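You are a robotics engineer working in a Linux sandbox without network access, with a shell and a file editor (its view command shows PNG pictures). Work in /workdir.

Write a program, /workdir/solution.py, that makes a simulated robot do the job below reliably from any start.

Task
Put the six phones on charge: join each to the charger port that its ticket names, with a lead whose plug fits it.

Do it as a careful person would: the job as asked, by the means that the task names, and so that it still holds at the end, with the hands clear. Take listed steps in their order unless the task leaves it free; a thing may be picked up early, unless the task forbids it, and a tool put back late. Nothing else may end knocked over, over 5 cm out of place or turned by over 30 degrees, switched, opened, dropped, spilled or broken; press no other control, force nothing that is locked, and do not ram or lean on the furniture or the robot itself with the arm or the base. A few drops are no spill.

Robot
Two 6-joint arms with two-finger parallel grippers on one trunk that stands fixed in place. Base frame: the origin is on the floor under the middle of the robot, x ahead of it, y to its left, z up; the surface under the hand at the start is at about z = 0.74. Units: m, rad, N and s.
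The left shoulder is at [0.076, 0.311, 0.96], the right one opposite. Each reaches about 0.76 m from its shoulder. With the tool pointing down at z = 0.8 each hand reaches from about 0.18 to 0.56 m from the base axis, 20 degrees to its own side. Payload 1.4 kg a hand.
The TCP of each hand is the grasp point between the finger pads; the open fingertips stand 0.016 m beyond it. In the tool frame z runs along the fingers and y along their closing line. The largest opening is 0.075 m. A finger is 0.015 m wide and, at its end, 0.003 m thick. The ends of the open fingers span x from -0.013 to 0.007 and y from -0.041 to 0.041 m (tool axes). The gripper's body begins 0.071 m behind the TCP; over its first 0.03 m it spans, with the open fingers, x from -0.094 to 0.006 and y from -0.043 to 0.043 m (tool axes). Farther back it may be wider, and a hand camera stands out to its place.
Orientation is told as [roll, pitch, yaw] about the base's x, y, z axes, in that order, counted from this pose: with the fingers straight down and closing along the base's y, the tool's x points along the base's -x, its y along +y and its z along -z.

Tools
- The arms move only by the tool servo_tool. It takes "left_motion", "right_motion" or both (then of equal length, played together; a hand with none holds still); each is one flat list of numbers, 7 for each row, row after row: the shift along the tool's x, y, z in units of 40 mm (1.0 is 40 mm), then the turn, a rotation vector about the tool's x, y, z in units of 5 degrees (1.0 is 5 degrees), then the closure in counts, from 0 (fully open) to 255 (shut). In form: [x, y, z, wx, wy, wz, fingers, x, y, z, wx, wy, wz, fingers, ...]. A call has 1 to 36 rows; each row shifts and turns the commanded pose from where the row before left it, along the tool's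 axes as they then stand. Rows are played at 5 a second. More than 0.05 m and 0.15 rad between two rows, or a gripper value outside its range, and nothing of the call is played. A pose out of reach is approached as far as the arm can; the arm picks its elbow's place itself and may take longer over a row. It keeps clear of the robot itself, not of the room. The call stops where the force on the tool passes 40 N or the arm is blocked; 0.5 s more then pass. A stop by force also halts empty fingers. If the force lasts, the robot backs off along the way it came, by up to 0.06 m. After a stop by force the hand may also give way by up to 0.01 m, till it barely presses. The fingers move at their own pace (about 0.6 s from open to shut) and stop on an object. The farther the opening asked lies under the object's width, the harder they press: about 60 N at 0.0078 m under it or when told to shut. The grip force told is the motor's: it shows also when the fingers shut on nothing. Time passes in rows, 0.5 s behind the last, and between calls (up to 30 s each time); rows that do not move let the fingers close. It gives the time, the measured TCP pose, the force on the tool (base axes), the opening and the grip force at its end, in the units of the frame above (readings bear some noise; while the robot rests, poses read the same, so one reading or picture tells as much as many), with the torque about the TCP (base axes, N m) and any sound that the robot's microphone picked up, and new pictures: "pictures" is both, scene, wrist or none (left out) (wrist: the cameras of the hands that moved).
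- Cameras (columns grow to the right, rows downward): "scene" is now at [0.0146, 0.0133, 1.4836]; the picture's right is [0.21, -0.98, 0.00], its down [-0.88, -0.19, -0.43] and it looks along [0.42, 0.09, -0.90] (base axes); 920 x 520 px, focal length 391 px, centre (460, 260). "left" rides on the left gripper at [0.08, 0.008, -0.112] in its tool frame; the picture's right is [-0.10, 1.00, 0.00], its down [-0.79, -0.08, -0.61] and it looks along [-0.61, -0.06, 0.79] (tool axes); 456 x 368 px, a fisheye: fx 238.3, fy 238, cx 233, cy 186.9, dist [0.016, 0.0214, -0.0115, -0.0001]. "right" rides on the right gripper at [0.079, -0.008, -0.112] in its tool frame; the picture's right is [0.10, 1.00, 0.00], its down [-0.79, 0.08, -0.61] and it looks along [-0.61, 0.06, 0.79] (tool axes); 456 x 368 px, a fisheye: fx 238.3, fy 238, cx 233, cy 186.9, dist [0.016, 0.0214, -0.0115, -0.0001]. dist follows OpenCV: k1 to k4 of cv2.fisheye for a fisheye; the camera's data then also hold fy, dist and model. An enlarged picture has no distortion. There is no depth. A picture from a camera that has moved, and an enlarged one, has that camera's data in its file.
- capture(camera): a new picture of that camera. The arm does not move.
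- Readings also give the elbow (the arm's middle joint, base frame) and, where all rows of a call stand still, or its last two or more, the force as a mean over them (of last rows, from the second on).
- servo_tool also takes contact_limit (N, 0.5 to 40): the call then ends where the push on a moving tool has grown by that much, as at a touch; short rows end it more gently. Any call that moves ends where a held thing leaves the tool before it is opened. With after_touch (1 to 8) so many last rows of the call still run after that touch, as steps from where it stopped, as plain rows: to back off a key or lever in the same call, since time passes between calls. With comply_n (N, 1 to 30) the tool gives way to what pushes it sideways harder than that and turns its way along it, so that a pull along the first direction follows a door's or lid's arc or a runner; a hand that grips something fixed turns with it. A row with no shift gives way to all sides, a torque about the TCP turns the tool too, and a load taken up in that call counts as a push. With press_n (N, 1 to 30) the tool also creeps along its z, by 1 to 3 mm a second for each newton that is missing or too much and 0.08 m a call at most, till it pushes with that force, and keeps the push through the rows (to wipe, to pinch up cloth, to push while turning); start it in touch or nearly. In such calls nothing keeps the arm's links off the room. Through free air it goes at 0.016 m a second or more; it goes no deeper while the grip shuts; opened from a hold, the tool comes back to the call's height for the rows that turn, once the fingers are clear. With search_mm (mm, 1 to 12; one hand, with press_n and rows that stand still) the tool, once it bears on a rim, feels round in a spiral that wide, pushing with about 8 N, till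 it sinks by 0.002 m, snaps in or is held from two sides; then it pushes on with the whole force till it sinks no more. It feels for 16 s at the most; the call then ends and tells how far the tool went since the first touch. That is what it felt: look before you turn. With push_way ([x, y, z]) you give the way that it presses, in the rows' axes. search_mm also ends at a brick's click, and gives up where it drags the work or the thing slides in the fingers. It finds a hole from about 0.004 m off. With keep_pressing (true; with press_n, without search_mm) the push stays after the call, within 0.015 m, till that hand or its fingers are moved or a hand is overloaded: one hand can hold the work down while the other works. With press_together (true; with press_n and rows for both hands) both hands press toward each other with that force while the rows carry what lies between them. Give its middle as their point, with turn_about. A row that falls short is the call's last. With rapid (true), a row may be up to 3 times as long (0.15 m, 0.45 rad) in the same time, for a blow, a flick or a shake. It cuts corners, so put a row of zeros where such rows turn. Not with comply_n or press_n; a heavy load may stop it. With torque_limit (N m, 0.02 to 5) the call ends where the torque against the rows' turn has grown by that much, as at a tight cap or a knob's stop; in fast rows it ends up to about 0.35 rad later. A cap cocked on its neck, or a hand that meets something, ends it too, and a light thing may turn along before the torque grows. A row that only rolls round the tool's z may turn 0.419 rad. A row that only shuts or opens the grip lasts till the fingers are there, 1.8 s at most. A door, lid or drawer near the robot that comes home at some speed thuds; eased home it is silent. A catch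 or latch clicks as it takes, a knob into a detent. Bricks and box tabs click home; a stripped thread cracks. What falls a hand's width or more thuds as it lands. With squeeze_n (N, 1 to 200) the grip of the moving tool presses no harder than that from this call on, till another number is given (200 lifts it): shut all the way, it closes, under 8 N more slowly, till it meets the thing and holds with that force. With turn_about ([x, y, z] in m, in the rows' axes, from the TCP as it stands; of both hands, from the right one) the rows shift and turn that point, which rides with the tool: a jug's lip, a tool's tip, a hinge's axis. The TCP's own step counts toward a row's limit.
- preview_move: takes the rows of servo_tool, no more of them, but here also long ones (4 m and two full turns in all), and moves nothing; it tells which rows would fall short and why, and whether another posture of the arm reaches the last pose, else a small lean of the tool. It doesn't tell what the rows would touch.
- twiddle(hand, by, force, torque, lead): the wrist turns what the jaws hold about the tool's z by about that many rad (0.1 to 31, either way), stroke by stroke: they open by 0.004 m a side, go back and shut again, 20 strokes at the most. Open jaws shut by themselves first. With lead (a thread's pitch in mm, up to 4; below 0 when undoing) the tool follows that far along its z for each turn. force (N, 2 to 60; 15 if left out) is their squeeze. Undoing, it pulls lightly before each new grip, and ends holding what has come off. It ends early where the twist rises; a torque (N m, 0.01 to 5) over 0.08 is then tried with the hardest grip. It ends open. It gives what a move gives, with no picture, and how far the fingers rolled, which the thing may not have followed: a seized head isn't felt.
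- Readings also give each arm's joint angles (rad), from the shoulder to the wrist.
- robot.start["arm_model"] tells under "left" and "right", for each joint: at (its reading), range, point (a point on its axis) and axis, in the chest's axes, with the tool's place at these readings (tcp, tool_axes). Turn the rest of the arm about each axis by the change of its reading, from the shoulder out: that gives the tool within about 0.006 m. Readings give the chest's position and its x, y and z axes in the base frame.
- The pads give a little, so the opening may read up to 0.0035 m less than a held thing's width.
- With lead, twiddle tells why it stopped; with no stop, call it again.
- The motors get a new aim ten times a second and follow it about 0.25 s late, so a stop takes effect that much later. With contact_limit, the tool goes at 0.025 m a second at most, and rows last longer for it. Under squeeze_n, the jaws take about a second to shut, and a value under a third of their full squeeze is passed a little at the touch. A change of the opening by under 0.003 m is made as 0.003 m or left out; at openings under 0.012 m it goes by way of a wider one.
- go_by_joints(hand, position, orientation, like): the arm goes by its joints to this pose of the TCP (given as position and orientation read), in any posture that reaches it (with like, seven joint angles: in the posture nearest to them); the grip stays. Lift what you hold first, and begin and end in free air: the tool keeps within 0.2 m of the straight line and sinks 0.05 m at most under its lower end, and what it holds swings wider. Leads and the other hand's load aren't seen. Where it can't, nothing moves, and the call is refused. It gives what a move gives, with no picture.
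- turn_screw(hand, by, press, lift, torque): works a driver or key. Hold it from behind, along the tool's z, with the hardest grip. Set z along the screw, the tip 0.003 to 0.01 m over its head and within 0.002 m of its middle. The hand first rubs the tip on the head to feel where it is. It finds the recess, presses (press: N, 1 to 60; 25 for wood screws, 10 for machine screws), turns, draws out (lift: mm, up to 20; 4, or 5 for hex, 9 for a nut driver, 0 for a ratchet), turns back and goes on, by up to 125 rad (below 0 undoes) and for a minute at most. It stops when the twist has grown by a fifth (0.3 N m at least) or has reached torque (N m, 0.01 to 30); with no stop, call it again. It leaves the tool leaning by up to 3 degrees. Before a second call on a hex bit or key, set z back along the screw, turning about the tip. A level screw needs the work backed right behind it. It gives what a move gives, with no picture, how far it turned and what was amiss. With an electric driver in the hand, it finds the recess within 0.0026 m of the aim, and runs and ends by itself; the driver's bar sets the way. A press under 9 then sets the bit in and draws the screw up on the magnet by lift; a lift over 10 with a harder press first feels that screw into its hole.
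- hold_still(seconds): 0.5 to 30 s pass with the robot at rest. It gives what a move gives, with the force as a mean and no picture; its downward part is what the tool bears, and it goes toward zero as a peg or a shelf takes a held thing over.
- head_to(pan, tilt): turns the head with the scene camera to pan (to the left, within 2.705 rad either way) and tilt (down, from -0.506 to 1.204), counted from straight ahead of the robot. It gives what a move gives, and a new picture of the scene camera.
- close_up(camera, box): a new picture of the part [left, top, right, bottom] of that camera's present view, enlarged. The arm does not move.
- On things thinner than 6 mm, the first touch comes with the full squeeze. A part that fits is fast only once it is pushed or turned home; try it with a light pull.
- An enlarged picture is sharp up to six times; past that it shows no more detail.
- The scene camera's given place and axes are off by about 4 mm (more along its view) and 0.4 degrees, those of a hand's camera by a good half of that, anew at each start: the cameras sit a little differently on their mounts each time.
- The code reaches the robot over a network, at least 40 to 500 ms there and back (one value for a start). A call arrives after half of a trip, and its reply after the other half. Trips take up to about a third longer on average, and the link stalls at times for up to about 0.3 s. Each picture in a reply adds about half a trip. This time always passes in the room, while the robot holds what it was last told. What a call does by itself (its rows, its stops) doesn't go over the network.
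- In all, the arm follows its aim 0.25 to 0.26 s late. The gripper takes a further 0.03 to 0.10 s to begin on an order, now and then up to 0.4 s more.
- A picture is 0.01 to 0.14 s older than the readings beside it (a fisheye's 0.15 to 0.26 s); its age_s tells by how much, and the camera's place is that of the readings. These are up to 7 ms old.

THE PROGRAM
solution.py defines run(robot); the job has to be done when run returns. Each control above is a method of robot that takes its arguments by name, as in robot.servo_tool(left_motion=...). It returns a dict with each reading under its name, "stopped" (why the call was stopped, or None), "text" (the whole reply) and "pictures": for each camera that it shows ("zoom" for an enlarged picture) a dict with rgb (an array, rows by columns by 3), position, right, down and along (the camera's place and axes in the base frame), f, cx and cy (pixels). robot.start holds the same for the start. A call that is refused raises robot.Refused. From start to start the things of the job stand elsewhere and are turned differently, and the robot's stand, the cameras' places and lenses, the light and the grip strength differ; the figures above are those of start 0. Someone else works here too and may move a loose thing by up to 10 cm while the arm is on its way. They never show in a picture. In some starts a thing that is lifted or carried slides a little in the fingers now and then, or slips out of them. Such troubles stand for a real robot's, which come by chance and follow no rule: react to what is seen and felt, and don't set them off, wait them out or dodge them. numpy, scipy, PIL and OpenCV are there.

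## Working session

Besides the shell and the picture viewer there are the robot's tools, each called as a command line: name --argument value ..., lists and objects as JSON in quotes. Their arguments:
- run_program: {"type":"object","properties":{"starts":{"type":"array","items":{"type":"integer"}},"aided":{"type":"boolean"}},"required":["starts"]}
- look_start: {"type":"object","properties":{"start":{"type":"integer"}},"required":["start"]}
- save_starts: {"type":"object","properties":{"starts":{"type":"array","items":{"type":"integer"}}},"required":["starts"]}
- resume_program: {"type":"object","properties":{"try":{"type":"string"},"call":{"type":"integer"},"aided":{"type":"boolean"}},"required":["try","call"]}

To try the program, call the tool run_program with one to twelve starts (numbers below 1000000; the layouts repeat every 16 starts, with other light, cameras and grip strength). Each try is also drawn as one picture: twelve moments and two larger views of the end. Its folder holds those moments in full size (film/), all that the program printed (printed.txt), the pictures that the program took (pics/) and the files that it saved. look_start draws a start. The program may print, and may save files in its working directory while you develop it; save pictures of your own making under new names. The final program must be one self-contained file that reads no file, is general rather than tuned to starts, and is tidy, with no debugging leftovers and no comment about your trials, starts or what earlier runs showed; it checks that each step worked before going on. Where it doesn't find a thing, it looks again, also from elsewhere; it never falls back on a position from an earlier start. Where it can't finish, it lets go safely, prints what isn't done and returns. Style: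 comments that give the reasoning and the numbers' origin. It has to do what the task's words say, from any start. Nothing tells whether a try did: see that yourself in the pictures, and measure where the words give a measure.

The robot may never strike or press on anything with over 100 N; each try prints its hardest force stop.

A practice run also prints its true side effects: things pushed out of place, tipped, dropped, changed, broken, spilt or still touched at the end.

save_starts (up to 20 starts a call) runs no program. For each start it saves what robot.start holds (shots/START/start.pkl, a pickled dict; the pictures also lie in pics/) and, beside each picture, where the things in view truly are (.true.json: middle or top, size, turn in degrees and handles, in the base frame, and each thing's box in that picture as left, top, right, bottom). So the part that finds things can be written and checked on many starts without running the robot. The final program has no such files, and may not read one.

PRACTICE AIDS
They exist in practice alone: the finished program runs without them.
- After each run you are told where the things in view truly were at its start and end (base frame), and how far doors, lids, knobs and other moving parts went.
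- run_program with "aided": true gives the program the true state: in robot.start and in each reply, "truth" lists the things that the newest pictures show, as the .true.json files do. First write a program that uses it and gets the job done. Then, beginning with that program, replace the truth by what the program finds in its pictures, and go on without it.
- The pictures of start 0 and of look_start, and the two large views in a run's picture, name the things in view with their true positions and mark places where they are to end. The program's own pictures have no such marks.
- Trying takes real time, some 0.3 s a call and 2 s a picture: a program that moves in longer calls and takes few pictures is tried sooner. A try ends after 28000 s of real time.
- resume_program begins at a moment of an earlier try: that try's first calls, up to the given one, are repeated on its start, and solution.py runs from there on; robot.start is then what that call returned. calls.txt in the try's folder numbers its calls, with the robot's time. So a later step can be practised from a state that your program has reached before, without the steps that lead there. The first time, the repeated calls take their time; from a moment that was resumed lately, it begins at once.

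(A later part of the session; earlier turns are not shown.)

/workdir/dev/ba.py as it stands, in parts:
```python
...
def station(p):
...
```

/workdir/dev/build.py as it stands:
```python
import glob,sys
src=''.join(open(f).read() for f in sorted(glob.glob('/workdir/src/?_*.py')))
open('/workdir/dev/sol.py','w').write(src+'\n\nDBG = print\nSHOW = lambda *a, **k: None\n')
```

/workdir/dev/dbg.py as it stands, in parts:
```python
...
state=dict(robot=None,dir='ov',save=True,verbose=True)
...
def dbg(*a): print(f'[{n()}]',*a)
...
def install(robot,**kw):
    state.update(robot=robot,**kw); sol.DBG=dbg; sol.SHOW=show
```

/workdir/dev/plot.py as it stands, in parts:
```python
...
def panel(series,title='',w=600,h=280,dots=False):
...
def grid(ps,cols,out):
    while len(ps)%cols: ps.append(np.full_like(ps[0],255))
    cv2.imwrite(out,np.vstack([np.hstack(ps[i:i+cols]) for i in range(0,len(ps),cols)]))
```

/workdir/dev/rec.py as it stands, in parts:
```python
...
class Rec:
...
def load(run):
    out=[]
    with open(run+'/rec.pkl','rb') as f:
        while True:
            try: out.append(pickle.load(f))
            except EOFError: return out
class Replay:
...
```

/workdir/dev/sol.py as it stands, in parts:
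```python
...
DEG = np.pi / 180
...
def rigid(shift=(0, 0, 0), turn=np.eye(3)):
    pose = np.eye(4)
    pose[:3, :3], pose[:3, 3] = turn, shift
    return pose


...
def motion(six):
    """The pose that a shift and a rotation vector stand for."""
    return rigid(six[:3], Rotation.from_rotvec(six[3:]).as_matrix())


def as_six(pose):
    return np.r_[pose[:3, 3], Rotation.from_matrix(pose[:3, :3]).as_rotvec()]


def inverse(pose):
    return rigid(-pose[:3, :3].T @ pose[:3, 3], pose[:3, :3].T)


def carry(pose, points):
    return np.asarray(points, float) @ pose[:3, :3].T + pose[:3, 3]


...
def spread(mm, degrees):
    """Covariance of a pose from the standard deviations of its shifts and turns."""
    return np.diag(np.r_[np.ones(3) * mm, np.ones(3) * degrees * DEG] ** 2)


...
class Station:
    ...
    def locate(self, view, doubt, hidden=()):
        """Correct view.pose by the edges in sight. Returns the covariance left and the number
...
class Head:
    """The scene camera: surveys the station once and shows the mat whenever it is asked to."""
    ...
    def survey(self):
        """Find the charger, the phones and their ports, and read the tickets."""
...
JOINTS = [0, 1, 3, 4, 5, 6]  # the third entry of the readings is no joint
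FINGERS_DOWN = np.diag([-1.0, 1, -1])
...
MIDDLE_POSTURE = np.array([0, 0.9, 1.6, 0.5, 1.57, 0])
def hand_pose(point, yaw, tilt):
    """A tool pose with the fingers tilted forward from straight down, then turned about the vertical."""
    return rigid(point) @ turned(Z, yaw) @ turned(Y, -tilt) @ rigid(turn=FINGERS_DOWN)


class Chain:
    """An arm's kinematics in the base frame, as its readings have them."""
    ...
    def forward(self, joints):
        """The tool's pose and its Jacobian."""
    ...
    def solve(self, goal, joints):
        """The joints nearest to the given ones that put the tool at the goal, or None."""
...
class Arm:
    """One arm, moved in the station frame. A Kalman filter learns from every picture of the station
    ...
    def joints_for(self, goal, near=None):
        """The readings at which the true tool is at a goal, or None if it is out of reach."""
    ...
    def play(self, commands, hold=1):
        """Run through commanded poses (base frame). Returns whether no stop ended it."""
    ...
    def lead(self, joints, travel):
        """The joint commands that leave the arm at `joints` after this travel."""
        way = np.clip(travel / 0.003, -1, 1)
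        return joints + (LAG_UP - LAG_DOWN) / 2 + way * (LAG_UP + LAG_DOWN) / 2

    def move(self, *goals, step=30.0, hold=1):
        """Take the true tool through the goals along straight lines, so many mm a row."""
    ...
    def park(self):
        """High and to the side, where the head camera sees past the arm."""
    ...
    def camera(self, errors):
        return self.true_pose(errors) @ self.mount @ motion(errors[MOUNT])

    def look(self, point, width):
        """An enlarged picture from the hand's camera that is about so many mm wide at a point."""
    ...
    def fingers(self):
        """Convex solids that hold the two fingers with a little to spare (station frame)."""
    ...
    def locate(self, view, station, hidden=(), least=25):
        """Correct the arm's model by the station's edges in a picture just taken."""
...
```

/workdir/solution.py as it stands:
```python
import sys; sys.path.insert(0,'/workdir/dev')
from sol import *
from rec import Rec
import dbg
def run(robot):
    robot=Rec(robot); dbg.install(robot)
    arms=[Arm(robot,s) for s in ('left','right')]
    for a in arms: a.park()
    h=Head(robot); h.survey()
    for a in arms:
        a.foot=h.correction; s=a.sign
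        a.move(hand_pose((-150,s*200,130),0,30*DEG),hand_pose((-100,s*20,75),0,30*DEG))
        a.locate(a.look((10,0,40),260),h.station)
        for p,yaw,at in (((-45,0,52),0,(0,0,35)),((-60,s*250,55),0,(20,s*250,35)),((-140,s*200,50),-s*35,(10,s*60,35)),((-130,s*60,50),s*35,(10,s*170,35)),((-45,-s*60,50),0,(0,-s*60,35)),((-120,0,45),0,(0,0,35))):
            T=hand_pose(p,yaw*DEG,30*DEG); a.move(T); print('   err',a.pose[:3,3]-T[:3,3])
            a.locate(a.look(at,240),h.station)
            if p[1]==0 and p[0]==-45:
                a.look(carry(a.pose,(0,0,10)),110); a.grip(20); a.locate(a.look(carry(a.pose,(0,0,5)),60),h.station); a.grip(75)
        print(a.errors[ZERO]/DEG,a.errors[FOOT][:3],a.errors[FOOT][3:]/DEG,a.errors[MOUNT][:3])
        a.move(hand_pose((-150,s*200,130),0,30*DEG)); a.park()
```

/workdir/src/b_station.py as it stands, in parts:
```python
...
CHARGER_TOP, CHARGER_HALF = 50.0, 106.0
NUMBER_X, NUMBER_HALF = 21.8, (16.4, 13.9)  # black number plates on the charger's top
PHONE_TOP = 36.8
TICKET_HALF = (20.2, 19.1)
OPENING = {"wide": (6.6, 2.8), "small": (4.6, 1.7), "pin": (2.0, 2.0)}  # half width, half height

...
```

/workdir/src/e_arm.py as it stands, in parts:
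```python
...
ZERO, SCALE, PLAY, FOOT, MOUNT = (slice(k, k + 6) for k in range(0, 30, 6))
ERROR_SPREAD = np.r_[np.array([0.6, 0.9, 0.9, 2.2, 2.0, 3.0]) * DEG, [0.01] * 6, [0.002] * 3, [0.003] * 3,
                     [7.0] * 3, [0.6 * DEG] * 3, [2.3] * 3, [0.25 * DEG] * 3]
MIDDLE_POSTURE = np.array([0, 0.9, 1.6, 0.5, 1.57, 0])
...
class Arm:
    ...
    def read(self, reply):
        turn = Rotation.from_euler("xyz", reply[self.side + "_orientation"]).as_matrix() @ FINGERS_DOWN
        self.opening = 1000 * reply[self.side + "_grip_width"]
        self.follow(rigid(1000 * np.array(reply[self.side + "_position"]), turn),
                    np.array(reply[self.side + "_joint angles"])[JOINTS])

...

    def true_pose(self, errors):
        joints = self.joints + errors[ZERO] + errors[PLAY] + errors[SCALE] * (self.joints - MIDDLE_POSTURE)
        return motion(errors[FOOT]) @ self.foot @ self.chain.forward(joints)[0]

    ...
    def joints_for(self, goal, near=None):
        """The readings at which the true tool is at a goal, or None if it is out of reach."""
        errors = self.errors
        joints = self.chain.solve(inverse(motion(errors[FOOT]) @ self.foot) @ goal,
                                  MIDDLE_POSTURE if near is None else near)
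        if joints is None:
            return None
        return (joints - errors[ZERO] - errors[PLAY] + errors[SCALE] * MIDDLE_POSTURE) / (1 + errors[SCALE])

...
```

```bash
cd /workdir; cat > dev/kfit2.py <<'E'
import sys,pickle; sys.path.insert(0,'/workdir/dev')
from sol import *
np.set_printoptions(precision=2,suppress=True,linewidth=220)
D=pickle.load(open('dev/ba3.pkl','rb')); G={}
for run,side,r,pose,told,C,m in D:
    if side!='scene': G.setdefault((run,side),[]).append((r,pose,told,C,m))
FOOT0=rigid((-543,-20,-740))
def feats(ch,q,r,side,opt):
    p,J=ch.forward(q); F=np.r_[r[side+'_force'],1000*np.array(r[side+'_ft_torque'])]; tau=J.T@F/1000
    out=[];pri=[]
    def add(v,s):
        for j in range(6):
            e=np.zeros(6); e[j]=v[j]; out.append(e); pri.append(s)
    add(np.ones(6),.04)
    if 'gain' in opt: add(q-MIDDLE_POSTURE,.02)
    if 'tau' in opt: add(np.tanh(tau/np.array([.4,1.5,.8,.1,.1,.1])),.005)
    if 'grav' in opt:
        c=p[:3,:3]@[0,0,-120]; g=(J[:3]+np.cross(J[3:].T,c).T)[2]/1000; add(g,.1)
    if 'sin' in opt: add(np.sin(q),.01); add(np.cos(q),.01)
    return np.array(out).T,np.array(pri)
for opt in [(),('gain',),('grav',),('tau',),('grav','tau'),('gain','tau'),('gain','tau','grav','sin')]:
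  print(opt)
  for (run,side),L in G.items():
    ch=Chain({'arm_model':L[0][4],'chest position':[0,0,.96],'chest axes':np.eye(3)},side); items=[]
    for r,pose,told,C,m in L:
        rd=rigid(1000*np.array(r[side+'_position']),Rotation.from_euler('xyz',r[side+'_orientation']).as_matrix()@FINGERS_DOWN)
        q=ch.solve(rd,np.array(r[side+'_joint angles'])[JOINTS]); B,pri=feats(ch,q,r,side,opt); items.append((q,B,inverse(rd)@told,pose,C))
    pri=np.r_[[8]*3,[.01]*3,[2.3]*3,[.005]*3,pri]; th=np.zeros(len(pri))
    cam=lambda th,q,B,M:motion(th[:6])@FOOT0@ch.forward(q+B@th[12:])[0]@M@motion(th[6:12])
    for it in range(4):
        H=np.diag(1/pri**2); b=-th/pri**2; res=[]
        for q,B,M,pose,C in items:
            T=cam(th,q,B,M); e=as_six(pose@inverse(T)); A=np.transpose([as_six(cam(th+s,q,B,M)@inverse(T))/1e-6 for s in 1e-6*np.eye(len(th))])
            Jq=A[:,12:18]; W=np.linalg.inv(C*4+Jq@Jq.T*.0012**2); H+=A.T@W@A; b+=A.T@W@e
            tp=(T@inverse(M))[:3,3]; res.append(np.r_[carry(motion(e),tp)-tp,e[3:]/DEG,1000*np.linalg.lstsq(Jq,e,rcond=None)[0]])
        th+=np.linalg.solve(H,b)
    res=np.array(res); print('  ',run[4:],side[0],'rms',np.sqrt((res**2).mean(0))[:6],'q',np.sqrt((res**2).mean(0))[6:].round(1),'| foot',th[:3].round(0),th[3:6]/DEG,'m',th[6:9].round(1),(th[18:]*1000).round(0)[:12] if len(opt)<3 else '')
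E
python3 dev/kfit2.py
```

```text
()
   start0 l rms [0.8  0.93 0.36 0.07 0.15 0.15] q [2.9 2.5 4.8 5.1 2.3 2.1] | foot [ 1.  1. 10.] [ 0.13 -0.88 -0.05] m [ 0.9 -1.8 -2.4] []
   start0 r rms [0.73 0.74 0.51 0.05 0.13 0.16] q [2.3 1.7 3.2 3.7 2.6 2.6] | foot [6. 1. 7.] [ 0.1  -0.98  0.14] m [-2.1  1.8 -0.5] []
   start3 l rms [1.71 7.   1.05 0.18 0.29 0.43] q [12.9 18.8 34.1 24.7  8.1 16.9] | foot [  6.  -1. -14.] [ 0.47 -1.11 -0.07] m [-4.   6.9 -3.9] []
   start3 r rms [0.71 0.79 0.43 0.04 0.15 0.15] q [2.5 1.9 4.  4.5 2.2 2.7] | foot [ 4. -2.  8.] [-0.07 -1.29  0.19] m [-1.3 -0.9  2.1] []
   start21 l rms [0.76 0.95 0.43 0.15 0.19 0.2 ] q [3.3 3.1 5.3 5.4 4.3 2.5] | foot [ 0.  1. 11.] [ 0.09 -1.03 -0.06] m [-1.8 -2.1 -2. ] []
   start21 r rms [0.95 8.95 1.43 0.18 0.22 0.22] q [15.5 25.9 47.4 30.5  6.3 18.9] | foot [ 14.  12. -17.] [ 0.8   0.15 -0.18] m [  1.2   9.4 -16.8] []
('gain',)
   start0 l rms [0.67 0.84 0.34 0.07 0.12 0.13] q [2.7 1.7 3.  4.  2.2 2.1] | foot [-0.  1.  7.] [ 0.08 -0.92 -0.04] m [ 1.1 -1.4 -3.1] [-10.   8.   3.  -7. -19.  -5.]
   start0 r rms [0.63 0.75 0.45 0.06 0.11 0.13] q [2.2 1.4 2.2 3.  1.9 2.2] | foot [7. 0. 5.] [ 0.12 -0.99  0.17] m [-1.3  1.2  0.2] [ -2.  -1.  -7. -16. -22.  -1.]
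   start3 l rms [1.6  6.72 0.82 0.2  0.2  0.5 ] q [12.8 18.4 33.4 23.   9.7 18. ] | foot [  8.  -1. -13.] [ 0.16 -1.43 -0.11] m [-6.3  7.7 -3.9] [ -7.  -8. -19. -28. -70.  -9.]
   start3 r rms [0.61 0.78 0.39 0.04 0.12 0.14] q [2.4 1.5 3.  3.6 1.9 2.6] | foot [ 5. -2.  8.] [-0.02 -1.29  0.22] m [-0.5 -0.7  2.2] [ -4.  -6.  -6. -12. -21.   0.]
   start21 l rms [0.71 0.86 0.36 0.15 0.15 0.15] q [3.1 2.3 4.  4.3 4.1 2.1] | foot [-1.  2.  9.] [ 0.08 -1.1  -0.06] m [-1.5 -2.1 -2.4] [-11.   9.   6.  -7. -18.  -7.]
   start21 r rms [1.3  8.05 0.98 0.43 0.24 0.61] q [15.3 25.5 48.2 36.4 12.  22.7] | foot [ 13.   6. -12.] [0.34 0.4  0.1 ] m [  4.5   3.6 -20.5] [-15. -39. -36. -72. 105. -56.]
('grav',)
   start0 l rms [0.77 0.9  0.34 0.07 0.16 0.15] q [2.9 2.5 4.6 5.3 2.3 2.1] | foot [1. 0. 9.] [ 0.06 -0.84 -0.03] m [ 0.8 -1.9 -2.6] [  0. -14. -43. -40.  76.  24.]
   start0 r rms [0.67 0.75 0.47 0.04 0.14 0.16] q [2.3 1.7 2.9 3.7 2.4 2.5] | foot [6. 1. 8.] [ 0.14 -0.95  0.14] m [-1.8  1.3 -0.2] [  0.   5. -63.  39. 121.  -8.]
   start3 l rms [1.99 6.94 0.8  0.19 0.26 0.43] q [12.9 18.5 33.6 25.   8.1 17.2] | foot [  7.  -2. -12.] [ 0.17 -1.06 -0.02] m [-5.   6.4 -4.3] [  -0.    8. -272.   91.  231.   98.]
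   start3 r rms [0.69 0.79 0.39 0.04 0.15 0.15] q [2.5 1.8 3.7 4.3 2.1 2.7] | foot [ 4. -2. 11.] [-0.03 -1.28  0.2 ] m [-1.  -1.   2.2] [ -0.  18. -60.  70. 109.   4.]
   start21 l rms [0.81 0.92 0.37 0.15 0.2  0.2 ] q [3.2 3.  5.2 5.6 4.3 2.4] | foot [ 1.  1. 10.] [ 0.05 -1.03 -0.05] m [-1.9 -2.  -2.1] [  0. -15. -18. -25. 139.  23.]
   start21 r rms [1.61 8.47 1.3  0.33 0.35 0.21] q [15.4 24.2 45.1 31.1  7.4 18. ] | foot [16. 11.  4.] [ 0.69  0.01 -0.08] m [  2.9   4.9 -13.8] [  -0.  152. -268. -702.  587. -114.]
('tau',)
   start0 l rms [0.63 0.68 0.47 0.07 0.13 0.13] q [2.2 2.4 4.3 4.4 2.2 1.8] | foot [ 2.  1. 10.] [ 0.15 -0.9  -0.07] m [ 0.8 -2.7 -2.4] [ 3. -2.  3. -3. -0.  2.]
   start0 r rms [0.71 0.7  0.5  0.06 0.13 0.16] q [2.2 1.7 3.2 3.6 2.6 2.5] | foot [6. 1. 7.] [ 0.11 -0.97  0.14] m [-2.1  1.6 -0.5] [ 1. -0.  0. -0.  0.  1.]
   start3 l rms [2.01 5.88 1.34 0.24 0.37 0.47] q [10.5 17.9 32.7 24.8  7.9 14.7] | foot [  7.  -2. -10.] [ 0.47 -1.26 -0.08] m [-3.4  6.6 -4.4] [11. -8.  6.  0. -2.  5.]
   start3 r rms [0.69 0.72 0.46 0.05 0.14 0.14] q [2.4 1.6 3.7 4.4 2.1 2.5] | foot [ 5. -2. 10.] [-0.06 -1.32  0.23] m [-1.  -1.2  1.8] [ 1. -3.  1. -1.  0.  1.]
   start21 l rms [0.68 0.74 0.5  0.15 0.18 0.18] q [2.9 3.2 5.5 5.3 4.2 2.5] | foot [ 1.  1. 12.] [ 0.1  -1.04 -0.08] m [-2.  -2.5 -1.7] [ 2. -1.  2. -3.  1.  0.]
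   start21 r rms [1.72 8.5  1.19 0.21 0.23 0.47] q [14.9 26.2 47.7 31.7  7.  20.4] | foot [ 10.  12. -10.] [ 1.06 -0.51 -0.29] m [  0.2  11.1 -15.4] [-5.  8. -9.  1. -1.  6.]
('grav', 'tau')
   start0 l rms [0.56 0.69 0.43 0.06 0.13 0.13] q [2.2 2.4 4.2 4.5 2.2 1.9] | foot [2. 0. 9.] [ 0.11 -0.88 -0.05] m [ 0.8 -2.6 -2.6] [  3.  -2.   2.  -3.  -0.   1.  -0. -17. -17. -26.  71.  16.]
   start0 r rms [0.63 0.73 0.43 0.05 0.14 0.15] q [2.2 1.7 2.8 3.7 2.4 2.3] | foot [6. 1. 8.] [ 0.16 -0.94  0.13] m [-1.8  1.1 -0.2] [  1.  -0.  -0.  -0.   0.   1.   0.   6. -64.  40. 123.   2.]
   start3 l rms [2.21 5.92 1.41 0.25 0.34 0.46] q [10.6 17.5 32.4 24.6  7.9 14.9] | foot [ 7. -2. -5.] [ 0.36 -1.29 -0.07] m [-4.3  5.4 -3.9] [  11.   -8.    6.    0.   -1.    5.   -0.   34. -174.  -30.  316.   96.]
   start3 r rms [0.68 0.72 0.44 0.05 0.14 0.14] q [2.3 1.6 3.5 4.3 2.1 2.5] | foot [ 5. -2. 11.] [-0.04 -1.31  0.23] m [-0.8 -1.1  1.9] [  1.  -3.   1.  -0.   0.   1.  -0.  14. -39.  53. 119.   6.]
   start21 l rms [0.67 0.72 0.44 0.14 0.18 0.17] q [2.8 3.  5.3 5.3 4.1 2.4] | foot [ 1.  1. 11.] [ 0.06 -1.05 -0.08] m [-2.  -2.3 -1.8] [  2.  -2.   2.  -3.   2.   0.  -0. -17.   1. -10. 187.  14.]
   start21 r rms [2.07 8.12 1.15 0.35 0.4  0.48] q [14.9 24.1 44.8 32.1  8.  20. ] | foot [12. 11. 14.] [ 1.1  -0.62 -0.19] m [  2.3   6.6 -12.9] [  -5.    9.   -9.    2.   -1.    7.    0.  176. -381. -520.  427.  -38.]
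('gain', 'tau')
   start0 l rms [0.53 0.68 0.37 0.06 0.12 0.12] q [2.2 1.7 2.7 3.8 2.1 1.8] | foot [1. 1. 8.] [ 0.12 -0.95 -0.06] m [ 1.1 -2.3 -3. ] [ -8.   8.   4.  -4. -15.  -4.   2.  -1.   2.  -2.  -0.   1.]
   start0 r rms [0.61 0.74 0.42 0.05 0.11 0.13] q [2.1 1.4 2.3 3.  2.  2.1] | foot [7. 0. 5.] [ 0.11 -0.97  0.17] m [-1.4  1.1  0.3] [ -1.  -1.  -7. -17. -20.  -1.   1.  -0.  -0.  -0.   0.   0.]
   start3 l rms [1.9  5.84 1.29 0.2  0.25 0.57] q [10.5 17.8 33.2 24.   9.  17. ] | foot [ 7. -1. -8.] [ 0.31 -1.64 -0.12] m [-4.5  7.7 -4.1] [ -8.  -5.  -8. -20. -59. -12.  10.  -8.   4.   2.  -2.   2.]
   start3 r rms [0.61 0.73 0.41 0.05 0.12 0.14] q [2.3 1.3 2.9 3.6 1.9 2.6] | foot [ 5. -2.  9.] [-0.02 -1.29  0.23] m [-0.5 -1.   2.2] [ -4.  -4.  -5. -13. -20.   0.   1.  -2.   1.  -0.   1.   0.]
   start21 l rms [0.66 0.69 0.39 0.14 0.15 0.14] q [2.8 2.2 3.9 4.3 4.1 2.2] | foot [-1.  2. 10.] [ 0.12 -1.1  -0.08] m [-1.5 -2.5 -2.2] [ -9.   9.   7.  -5. -11.  -8.   2.  -0.   1.  -1.   1.  -1.]
   start21 r rms [1.98 7.58 1.05 0.44 0.31 0.64] q [14.8 25.2 46.9 36.5 11.6 22.9] | foot [11.  8. -9.] [ 0.71  0.26 -0.05] m [  4.4   5.5 -19.1] [-14. -46. -53. -72.  97. -45.  -5.  10. -12.   3.  -1.   2.]
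('gain', 'tau', 'grav', 'sin')
   start0 l rms [0.47 0.65 0.39 0.06 0.12 0.11] q [2.1 1.6 2.6 3.6 2.1 1.8] | foot [1. 1. 9.] [ 0.1  -0.94 -0.03] m [ 1.3 -2.5 -3.1] 
   start0 r rms [0.59 0.71 0.41 0.05 0.1  0.12] q [2.  1.4 2.1 2.8 2.  2.1] | foot [7. 0. 5.] [ 0.14 -0.96  0.13] m [-1.4  1.   0.1] 
   start3 l rms [1.8  5.55 1.17 0.22 0.23 0.59] q [ 9.9 17.5 32.6 23.9  9.2 17. ] | foot [ 6. -1. -3.] [ 0.37 -1.64 -0.25] m [-5.4  6.5 -1.7] 
   start3 r rms [0.61 0.69 0.41 0.05 0.11 0.13] q [2.2 1.4 2.8 3.3 1.8 2.5] | foot [ 5. -3.  7.] [-0.01 -1.3   0.2 ] m [-0.6 -0.3  1.7] 
   start21 l rms [0.64 0.62 0.38 0.14 0.15 0.13] q [2.7 2.1 3.9 4.1 4.  2.2] | foot [-1.  2.  8.] [ 0.1  -1.09 -0.06] m [-1.4 -2.  -2.7] 
   start21 r rms [2.1  7.3  0.93 0.45 0.38 0.67] q [14.5 24.3 46.  36.9 11.9 23.2] | foot [14.  9.  4.] [ 0.43  0.42 -0.02] m [  4.   -2.  -15.1] 
```

```bash
cd /workdir; python3 - <<'E'
s=open('/workdir/src/b_station.py').read()
s=s.replace("21.8, (16.4, 13.9)","21.85, (16.5, 14.0)").replace("PHONE_TOP = 36.8","PHONE_TOP = 36.7").replace("(20.2, 19.1)","(20.1, 19.1)")
s=s.replace('"wide": (6.6, 2.8), "small": (4.6, 1.7), "pin": (2.0, 2.0)','"wide": (6.7, 2.9), "small": (4.5, 1.45), "pin": (1.9, 1.9)')
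open('/workdir/src/b_station.py','w').write(s)
s=open('/workdir/src/e_arm.py').read()
s=s.replace("[0.01] * 6","[0.015] * 6").replace("[7.0] * 3, [0.6 * DEG] * 3","[7.0] * 3, [1.0 * DEG] * 3")
s=s.replace("        return motion(errors[FOOT]) @ self.foot @ self.chain.forward(joints)[0]","        return self.base(errors) @ self.chain.forward(joints)[0]")
s=s.replace("    def true_pose(self, errors):","""    def base(self, errors):
        shoulder = self.chain.points[0]
        return self.foot @ rigid(shoulder) @ motion(errors[FOOT]) @ rigid(-shoulder)

    def true_pose(self, errors):""")
s=s.replace("""self.chain.solve(inverse(motion(errors[FOOT]) @ self.foot) @ goal,
                                  MIDDLE_POSTURE if near is None else near)""","self.chain.solve(inverse(self.base(errors)) @ goal, MIDDLE_POSTURE if near is None else near)")
open('/workdir/src/e_arm.py','w').write(s)
E
python3 dev/build.py
cat > dev/replay.py <<'E'
import sys,os,runpy,shutil; sys.path.insert(0,'/workdir/dev')
import rec,dbg
run=sys.argv[1]; R=rec.Replay(run); rec.Rec=lambda r:r
shutil.rmtree('/workdir/v/ov',ignore_errors=True); dbg.state['dir']='/workdir/v/ov'
runpy.run_path('/workdir/solution.py')['run'](R)
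E
python3 dev/replay.py runs/015_start3 | grep -v err
```

```text
[9] locate left at [-100.   23.   74.] n 181 share 0.99 d [4.24 2.83 0.74] [ 3.32  0.08 -3.16] sig [13.29 14.42 14.12]
[11] locate left at [-49.  -2.  53.] n 187 share 0.99 d [-1.41 -2.01  0.03] [ 0.31 -0.11  0.01] sig [2.01 2.06 2.69]
[14] locate left at [-49.  -2.  52.] n 33 share 1.00 d [-0.37  0.33 -0.6 ] [0.06 0.08 0.01] sig [0.63 0.55 0.95]
[17] locate left at [-65. 249.  54.] n 72 share 1.00 d [-4.73 -1.88 -0.98] [-0.43  0.46  0.41] sig [3.97 4.03 4.21]
[19] locate left at [-135.  199.   53.] n 234 share 1.00 d [3.04 1.56 1.23] [ 0.17 -0.33 -0.07] sig [2.53 1.95 1.72]
[21] locate left at [-132.   62.   52.] n 118 share 1.00 d [ 3.28 -1.3   1.45] [-0.5  -0.46 -0.21] sig [1.81 1.9  1.19]
[23] locate left at [-44. -55.  51.] n 212 share 1.00 d [2.   1.89 1.03] [-0.28 -0.13  0.8 ] sig [1.44 1.55 1.87]
[25] locate left at [-125.    4.   40.] n 200 share 1.00 d [-3.77  3.49 -4.55] [ 0.97  0.86 -0.1 ] sig [1.13 1.24 1.23]
[ 0.09  0.18 -0.22  1.22  1.23 -2.93] [ 6.21 -3.49 -1.23] [ 0.1  -0.54 -0.31] [-1.37 -0.52 -1.  ]
[29] locate right at [-101.  -26.   70.] n 171 share 0.94 d [ 2.38 -6.69 -4.45] [ 2.44 -0.09 -3.26] sig [13.54 14.74 14.34]
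[31] locate right at [-49.   0.  53.] n 198 share 1.00 d [-2.04  1.68 -0.1 ] [-0.15  0.18 -0.08] sig [2.25 2.25 3.39]
[34] locate right at [-48.  -0.  53.] n 28 share 1.00 d [ 0.04 -0.28  0.04] [-0.03  0.   -0.02] sig [0.62 0.58 0.81]
[37] locate right at [ -61. -253.   59.] n 73 share 1.00 d [-1.68 -0.99  4.56] [ 0.1   0.13 -0.57] sig [3.75 3.71 4.2 ]
[39] locate right at [-138. -199.   52.] n 245 share 1.00 d [ 1.   -1.7  -0.74] [-0.36  0.04 -0.11] sig [2.43 2.06 1.72]
[41] locate right at [-131.  -61.   52.] n 123 share 1.00 d [3.2  0.11 0.74] [ 0.49 -0.24  0.1 ] sig [1.83 2.   1.26]
[43] locate right at [-44.  58.  52.] n 213 share 1.00 d [ 2.04 -1.35  1.73] [ 0.31 -0.34 -0.76] sig [1.5  1.62 2.23]
[45] locate right at [-125.   -3.   38.] n 196 share 1.00 d [-3.69 -4.33 -4.82] [-1.19  0.83  0.25] sig [1.16 1.3  1.31]
[-0.06  0.21 -0.33 -0.18 -0.94  4.62] [-0.45 -9.41 -2.88] [-0.87 -0.69 -0.2 ] [ 0.68 -0.48 -0.57]
```

```bash
cd /workdir; cat > solution.py <<'E'
import sys; sys.path.insert(0,'/workdir/dev')
from sol import *
from rec import Rec
import dbg
def run(robot):
    robot=Rec(robot); dbg.install(robot,verbose=False,save=False)
    arms=[Arm(robot,s) for s in ('left','right')]
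    for a in arms: a.park()
    h=Head(robot); h.survey()
    a=arms[0]
    a.foot=h.correction; s=a.sign
    a.move(hand_pose((-150,s*200,130),0,30*DEG),hand_pose((-100,s*20,75),0,30*DEG))
    a.locate(a.look((10,0,40),260),h.station)
    P=np.array([-70,20,55.]); H=lambda p:hand_pose(p,0,30*DEG)
    a.move(H(P),hold=5); a.locate(a.look((0,20,35),200),h.station)
    E=a.errors.copy()
    def meas(tag):
        v=a.look((0,20,35),200); c=a.camera(E); v.pose=c.copy(); h.station.locate(v,spread(5,1.5),a.fingers())
        d=v.pose@inverse(c); T=a.true_pose(E); tp=T[:3,3]; J=a.chain.forward(a.joints)[1]
        e=np.r_[carry(d,tp)-tp,as_six(d)[3:]]
        print(tag,'read',(tp-P).round(1),'true-read',e[:3].round(1),'dq',(1000*np.linalg.solve(J,e)).round(0))
    for d,st in (((40,-60,5),30),((-60,60,0),30),((40,0,0),30),((0,0,50),30),((0,60,0),30),((0,-60,0),30),((40,-60,5),5),((10,0,0),30),((-10,0,0),30)):
        a.move(H(P+d),hold=3); a.move(H(P),step=st); meas(f'{d} {st}'); robot.hold_still(seconds=1.5); meas('      later    ')
E
```

```text
(no output)
```

run_program --starts '[3]'

```text
start 3: the program ran to its end; ended at 66 s after 56 calls; force stops 0; side effects: none; picture: runs/016_start3/film.png
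truly, at the start (base frame, m): white lead middle [0.354, 0.02, 0.744]; white wide plug middle [0.498, -0.008, 0.744], turned -109.0 degrees; white small plug middle [0.477, -0.046, 0.744], turned -106.0 degrees; black lead middle [0.358, 0.369, 0.742]; black wide plug middle [0.498, 0.394, 0.744], turned -88.0 degrees; black pin plug middle [0.504, 0.352, 0.744], turned -88.0 degrees; yellow lead middle [0.301, -0.305, 0.742]; yellow wide plug middle [0.407, -0.209, 0.744], turned -56.0 degrees; yellow small plug middle [0.431, -0.244, 0.744], turned -56.0 degrees; teal lead middle [0.331, 0.234, 0.742]; teal wide plug middle [0.469, 0.198, 0.744], turned -113.0 degrees; teal small plug middle [0.453, 0.159, 0.744], turned -113.0 degrees; pink lead middle [0.296, 0.034, 0.743]; pink wide plug middle [0.428, 0.087, 0.744], turned -77.0 degrees; pink small plug middle [0.44, 0.049, 0.744], turned -76.0 degrees; brown lead middle [0.261, -0.032, 0.742]
truly, at the end (base frame, m): white lead middle [0.354, 0.02, 0.744]; white wide plug middle [0.498, -0.008, 0.744], turned -109.0 degrees; white small plug middle [0.477, -0.046, 0.744], turned -106.0 degrees; black lead middle [0.358, 0.369, 0.742]; black wide plug middle [0.498, 0.394, 0.744], turned -88.0 degrees; black pin plug middle [0.504, 0.352, 0.744], turned -88.0 degrees; yellow lead middle [0.301, -0.305, 0.742]; yellow wide plug middle [0.407, -0.209, 0.744], turned -56.0 degrees; yellow small plug middle [0.431, -0.244, 0.744], turned -56.0 degrees; teal lead middle [0.331, 0.234, 0.742]; teal wide plug middle [0.469, 0.198, 0.744], turned -113.0 degrees; teal small plug middle [0.453, 0.159, 0.744], turned -113.0 degrees; pink lead middle [0.296, 0.034, 0.743]; pink wide plug middle [0.428, 0.087, 0.744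], turned -77.0 degrees; pink small plug middle [0.44, 0.049, 0.744], turned -76.0 degrees; brown lead middle [0.261, -0.032, 0.742]
(40, -60, 5) 30 read [-3.1  1.2 -2.7] true-read [-2.6  1.4 -1.8] dq [ 2.  3. -3. 15.  6.  8.]
      later     read [-2.4  0.5 -2.4] true-read [-0.6 -0.3 -1.4] dq [ 2.  4. -1.  1.  3.  6.]
(-60, 60, 0) 30 read [-3.   2.8  1.7] true-read [2.8 0.6 0.9] dq [-5. -1. -0. -8. -0.  3.]
      later     read [-3.   2.5  2.1] true-read [ 1.4  1.7 -0.1] dq [-4.  1. -1.  0.  1.  3.]
(40, 0, 0) 30 read [-0.2 -1.   1.2] true-read [-1.3  2.5 -2. ] dq [-4.  3. -2. 11. -3. -0.]
      later     read [-0.6 -0.6  0.5] true-read [ 0.5  1.9 -1.5] dq [-4.  3.  1. -0. -0.  3.]
(0, 0, 50) 30 read [-4.7  1.2 -1.3] true-read [ 0.7  2.1 -0.2] dq [-4.  0. -1.  4.  2.  3.]
      later     read [-4.8  1.2 -1.5] true-read [1.2 1.7 0. ] dq [-4.  0. -1.  1.  2.  3.]
(0, 60, 0) 30 read [-3.9 -2.   0.7] true-read [ 2.8 -1.6  1.3] dq [ -2.  -0.  -2. -12.  -5.  -2.]
      later     read [-3.7 -1.7  0.7] true-read [0.8 0.8 0.1] dq [-2.  0. -1.  1.  2.  4.]
(0, -60, 0) 30 read [-1.  -0.3 -0.3] true-read [-1.7  0.8 -1.5] dq [ 3.  3. -2. 10.  8. 11.]
      later     read [-0.6 -0.7  0.2] true-read [-0.6 -0.4 -1.5] dq [ 2.  4. -0. -0.  4.  6.]
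(40, -60, 5) 5 read [-1.6 -1.9 -0.6] true-read [-0.7 -0.5 -1.7] dq [ 2.  4. -1.  0.  3.  5.]
      later     read [-1.6 -1.8 -0.6] true-read [-0.6 -0.5 -1.5] dq [ 2.  4. -1. -0.  2.  5.]
(10, 0, 0) 30 read [-1.3  2.  -0.1] true-read [-1.4  4.8 -5.8] dq [-7. 11.  0.  9. -2.  1.]
      later     read [-1.3  1.8  0.1] true-read [ 0.8  2.  -1.6] dq [-4.  3. -0. -0.  0.  3.]
(-10, 0, 0) 30 read [-3.8  0.8  0.4] true-read [ 1.3 -2.1  2.6] dq [  4.  -6.   3. -10.   6.   7.]
      later     read [-3.9  0.9  0.5] true-read [-0.2 -0.8  0.1] dq [ 3.  1. -2.  2.  4.  7.]
```

```bash
cd /workdir; cat > solution.py <<'E'
import sys,pickle; sys.path.insert(0,'/workdir/dev')
from sol import *
from rec import Rec
import dbg
def run(robot):
    rng=np.random.default_rng(0); log=[]
    arms=[Arm(robot,s) for s in ('left','right')]
    for a in arms: a.park()
    for a in arms:
      a.foot=rigid((-543,-20,-740)); s=a.sign; H=lambda p:hand_pose(p,0,30*DEG)
      a.move(hand_pose((-150,s*200,130),0,30*DEG))
      for P in ((-60,s*300,70),(-60,-s*30,70)):
        P=np.array(P,float); a.move(H(P),hold=4)
        for k in range(45):
            size=(1,3,10)[k%3]; d=rng.normal(size=3); d*=size/np.linalg.norm(d)
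            g=a.pose[:3,3]+d
            if np.linalg.norm(g-P)>15: g-=2*d
            q0=a.joints; qd=a.joints_for(H(g),q0); n=(1,6)[(k//3)%2]
            cmds=[a.chain.forward(a.lead(q0+(qd-q0)*i/n,qd-q0))[0] for i in range(0 if n>1 else 1,n+1)]
            a.play(cmds,hold=3); log.append((a.side,P[1],size,n,q0,qd,a.lead(qd,qd-q0),a.joints,a.pose[:3,3]-g))
      a.move(hand_pose((-150,s*200,130),0,30*DEG)); a.park()
    pickle.dump(log,open('log.pkl','wb'))
E
cat > dev/t6.py <<'E'
import sys,pickle; sys.path.insert(0,'/workdir/dev')
from plot import *
np.set_printoptions(precision=2,suppress=True,linewidth=200)
ps=[]
for run in sys.argv[1:]:
  log=pickle.load(open(run+'/log.pkl','rb'))
  for n in (1,6):
    for size in (1,3,10): print(n,size,np.sqrt(np.mean([l[8]**2 for l in log if l[3]==n and l[2]==size],0)))
  for j in range(6):
    S=[]
    for side in ('left','right'):
      for n in (1,6):
        L=[l for l in log if l[0]==side and l[3]==n]
        S.append(([np.clip(1000*(l[7][j]-l[4][j]),-20,20) for l in L],[1000*(l[6][j]-l[7][j]) for l in L]))
    ps.append(panel(S,f'{run} joint {j+1}: lag vs moved (L1,L6,R1,R6 = blue,red,green,orange)',dots=True))
grid(ps,3,'v/a.png')
E
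```

```text
(no output)
```

run_program --starts '[3,40]'

```text
start 3: the program ran to its end; ended at 385 s after 192 calls; force stops 0; side effects: none; picture: runs/017_start3/film.png
truly, at the start (base frame, m): white lead middle [0.354, 0.02, 0.744]; white wide plug middle [0.498, -0.008, 0.744], turned -109.0 degrees; white small plug middle [0.477, -0.046, 0.744], turned -106.0 degrees; black lead middle [0.358, 0.369, 0.742]; black wide plug middle [0.498, 0.394, 0.744], turned -88.0 degrees; black pin plug middle [0.504, 0.352, 0.744], turned -88.0 degrees; yellow lead middle [0.301, -0.305, 0.742]; yellow wide plug middle [0.407, -0.209, 0.744], turned -56.0 degrees; yellow small plug middle [0.431, -0.244, 0.744], turned -56.0 degrees; teal lead middle [0.331, 0.234, 0.742]; teal wide plug middle [0.469, 0.198, 0.744], turned -113.0 degrees; teal small plug middle [0.453, 0.159, 0.744], turned -113.0 degrees; pink lead middle [0.296, 0.034, 0.743]; pink wide plug middle [0.428, 0.087, 0.744], turned -77.0 degrees; pink small plug middle [0.44, 0.049, 0.744], turned -76.0 degrees; brown lead middle [0.261, -0.032, 0.742]
truly, at the end (base frame, m): white lead middle [0.354, 0.02, 0.744]; white wide plug middle [0.498, -0.008, 0.744], turned -109.0 degrees; white small plug middle [0.477, -0.046, 0.744], turned -106.0 degrees; black lead middle [0.358, 0.369, 0.742]; black wide plug middle [0.498, 0.394, 0.744], turned -88.0 degrees; black pin plug middle [0.504, 0.352, 0.744], turned -88.0 degrees; yellow lead middle [0.301, -0.305, 0.742]; yellow wide plug middle [0.407, -0.209, 0.744], turned -56.0 degrees; yellow small plug middle [0.431, -0.244, 0.744], turned -56.0 degrees; teal lead middle [0.331, 0.234, 0.742]; teal wide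 plug middle [0.469, 0.198, 0.744], turned -113.0 degrees; teal small plug middle [0.453, 0.159, 0.744], turned -113.0 degrees; pink lead middle [0.296, 0.034, 0.743]; pink wide plug middle [0.428, 0.087, 0.744], turned -77.0 degrees; pink small plug middle [0.44, 0.049, 0.744], turned -76.0 degrees; brown lead middle [0.261, -0.032, 0.742]

start 40: the program ran to its end; ended at 399 s after 192 calls; force stops 0; side effects: none; picture: runs/017_start40/film.png
truly, at the start (base frame, m): white lead middle [0.333, -0.013, 0.742]; white wide plug middle [0.473, 0.021, 0.744], turned -86.0 degrees; white small plug middle [0.476, -0.021, 0.744], turned -86.0 degrees; black lead middle [0.343, 0.351, 0.742]; black wide plug middle [0.483, 0.379, 0.744], turned -87.0 degrees; black pin plug middle [0.49, 0.337, 0.744], turned -87.0 degrees; yellow lead middle [0.378, -0.304, 0.742]; yellow wide plug middle [0.505, -0.237, 0.744], turned -71.0 degrees; yellow small plug middle [0.519, -0.277, 0.744], turned -71.0 degrees; teal lead middle [0.326, 0.212, 0.742]; teal wide plug middle [0.462, 0.256, 0.744], turned -81.0 degrees; teal small plug middle [0.47, 0.214, 0.744], turned -81.0 degrees; pink lead middle [0.332, 0.063, 0.742]; pink wide plug middle [0.463, 0.12, 0.744], turned -73.0 degrees; pink small plug middle [0.474, 0.079, 0.744], turned -71.0 degrees; brown lead middle [0.29, -0.102, 0.742]
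truly, at the end (base frame, m): white lead middle [0.333, -0.013, 0.742]; white wide plug middle [0.473, 0.021, 0.744], turned -86.0 degrees; white small plug middle [0.476, -0.021, 0.744], turned -86.0 degrees; black lead middle [0.343, 0.351, 0.742]; black wide plug middle [0.483, 0.379, 0.744], turned -87.0 degrees; black pin plug middle [0.49, 0.337, 0.744], turned -87.0 degrees; yellow lead middle [0.378, -0.304, 0.742]; yellow wide plug middle [0.505, -0.237, 0.744], turned -71.0 degrees; yellow small plug middle [0.519, -0.277, 0.744], turned -71.0 degrees; teal lead middle [0.326, 0.212, 0.742]; teal wide plug middle [0.462, 0.256, 0.744], turned -81.0 degrees; teal small plug middle [0.47, 0.214, 0.744], turned -81.0 degrees; pink lead middle [0.332, 0.063, 0.742]; pink wide plug middle [0.463, 0.12, 0.744], turned -73.0 degrees; pink small plug middle [0.474, 0.079, 0.744], turned -71.0 degrees; brown lead middle [0.29, -0.102, 0.742]
```

```bash
cd /workdir; python3 dev/t6.py runs/017_start3 runs/017_start40
```

```text
1 1 [1.15 1.18 1.17]
1 3 [1.58 0.99 1.56]
1 10 [2.17 1.39 1.66]
6 1 [1.12 1.   0.92]
6 3 [1.64 1.   1.65]
6 10 [1.87 1.47 2.02]
1 1 [1.03 0.92 1.18]
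1 3 [1.72 1.15 1.76]
1 10 [1.94 1.29 1.99]
6 1 [1.37 0.89 1.1 ]
6 3 [1.57 0.9  1.52]
6 10 [1.7  1.88 1.75]
```

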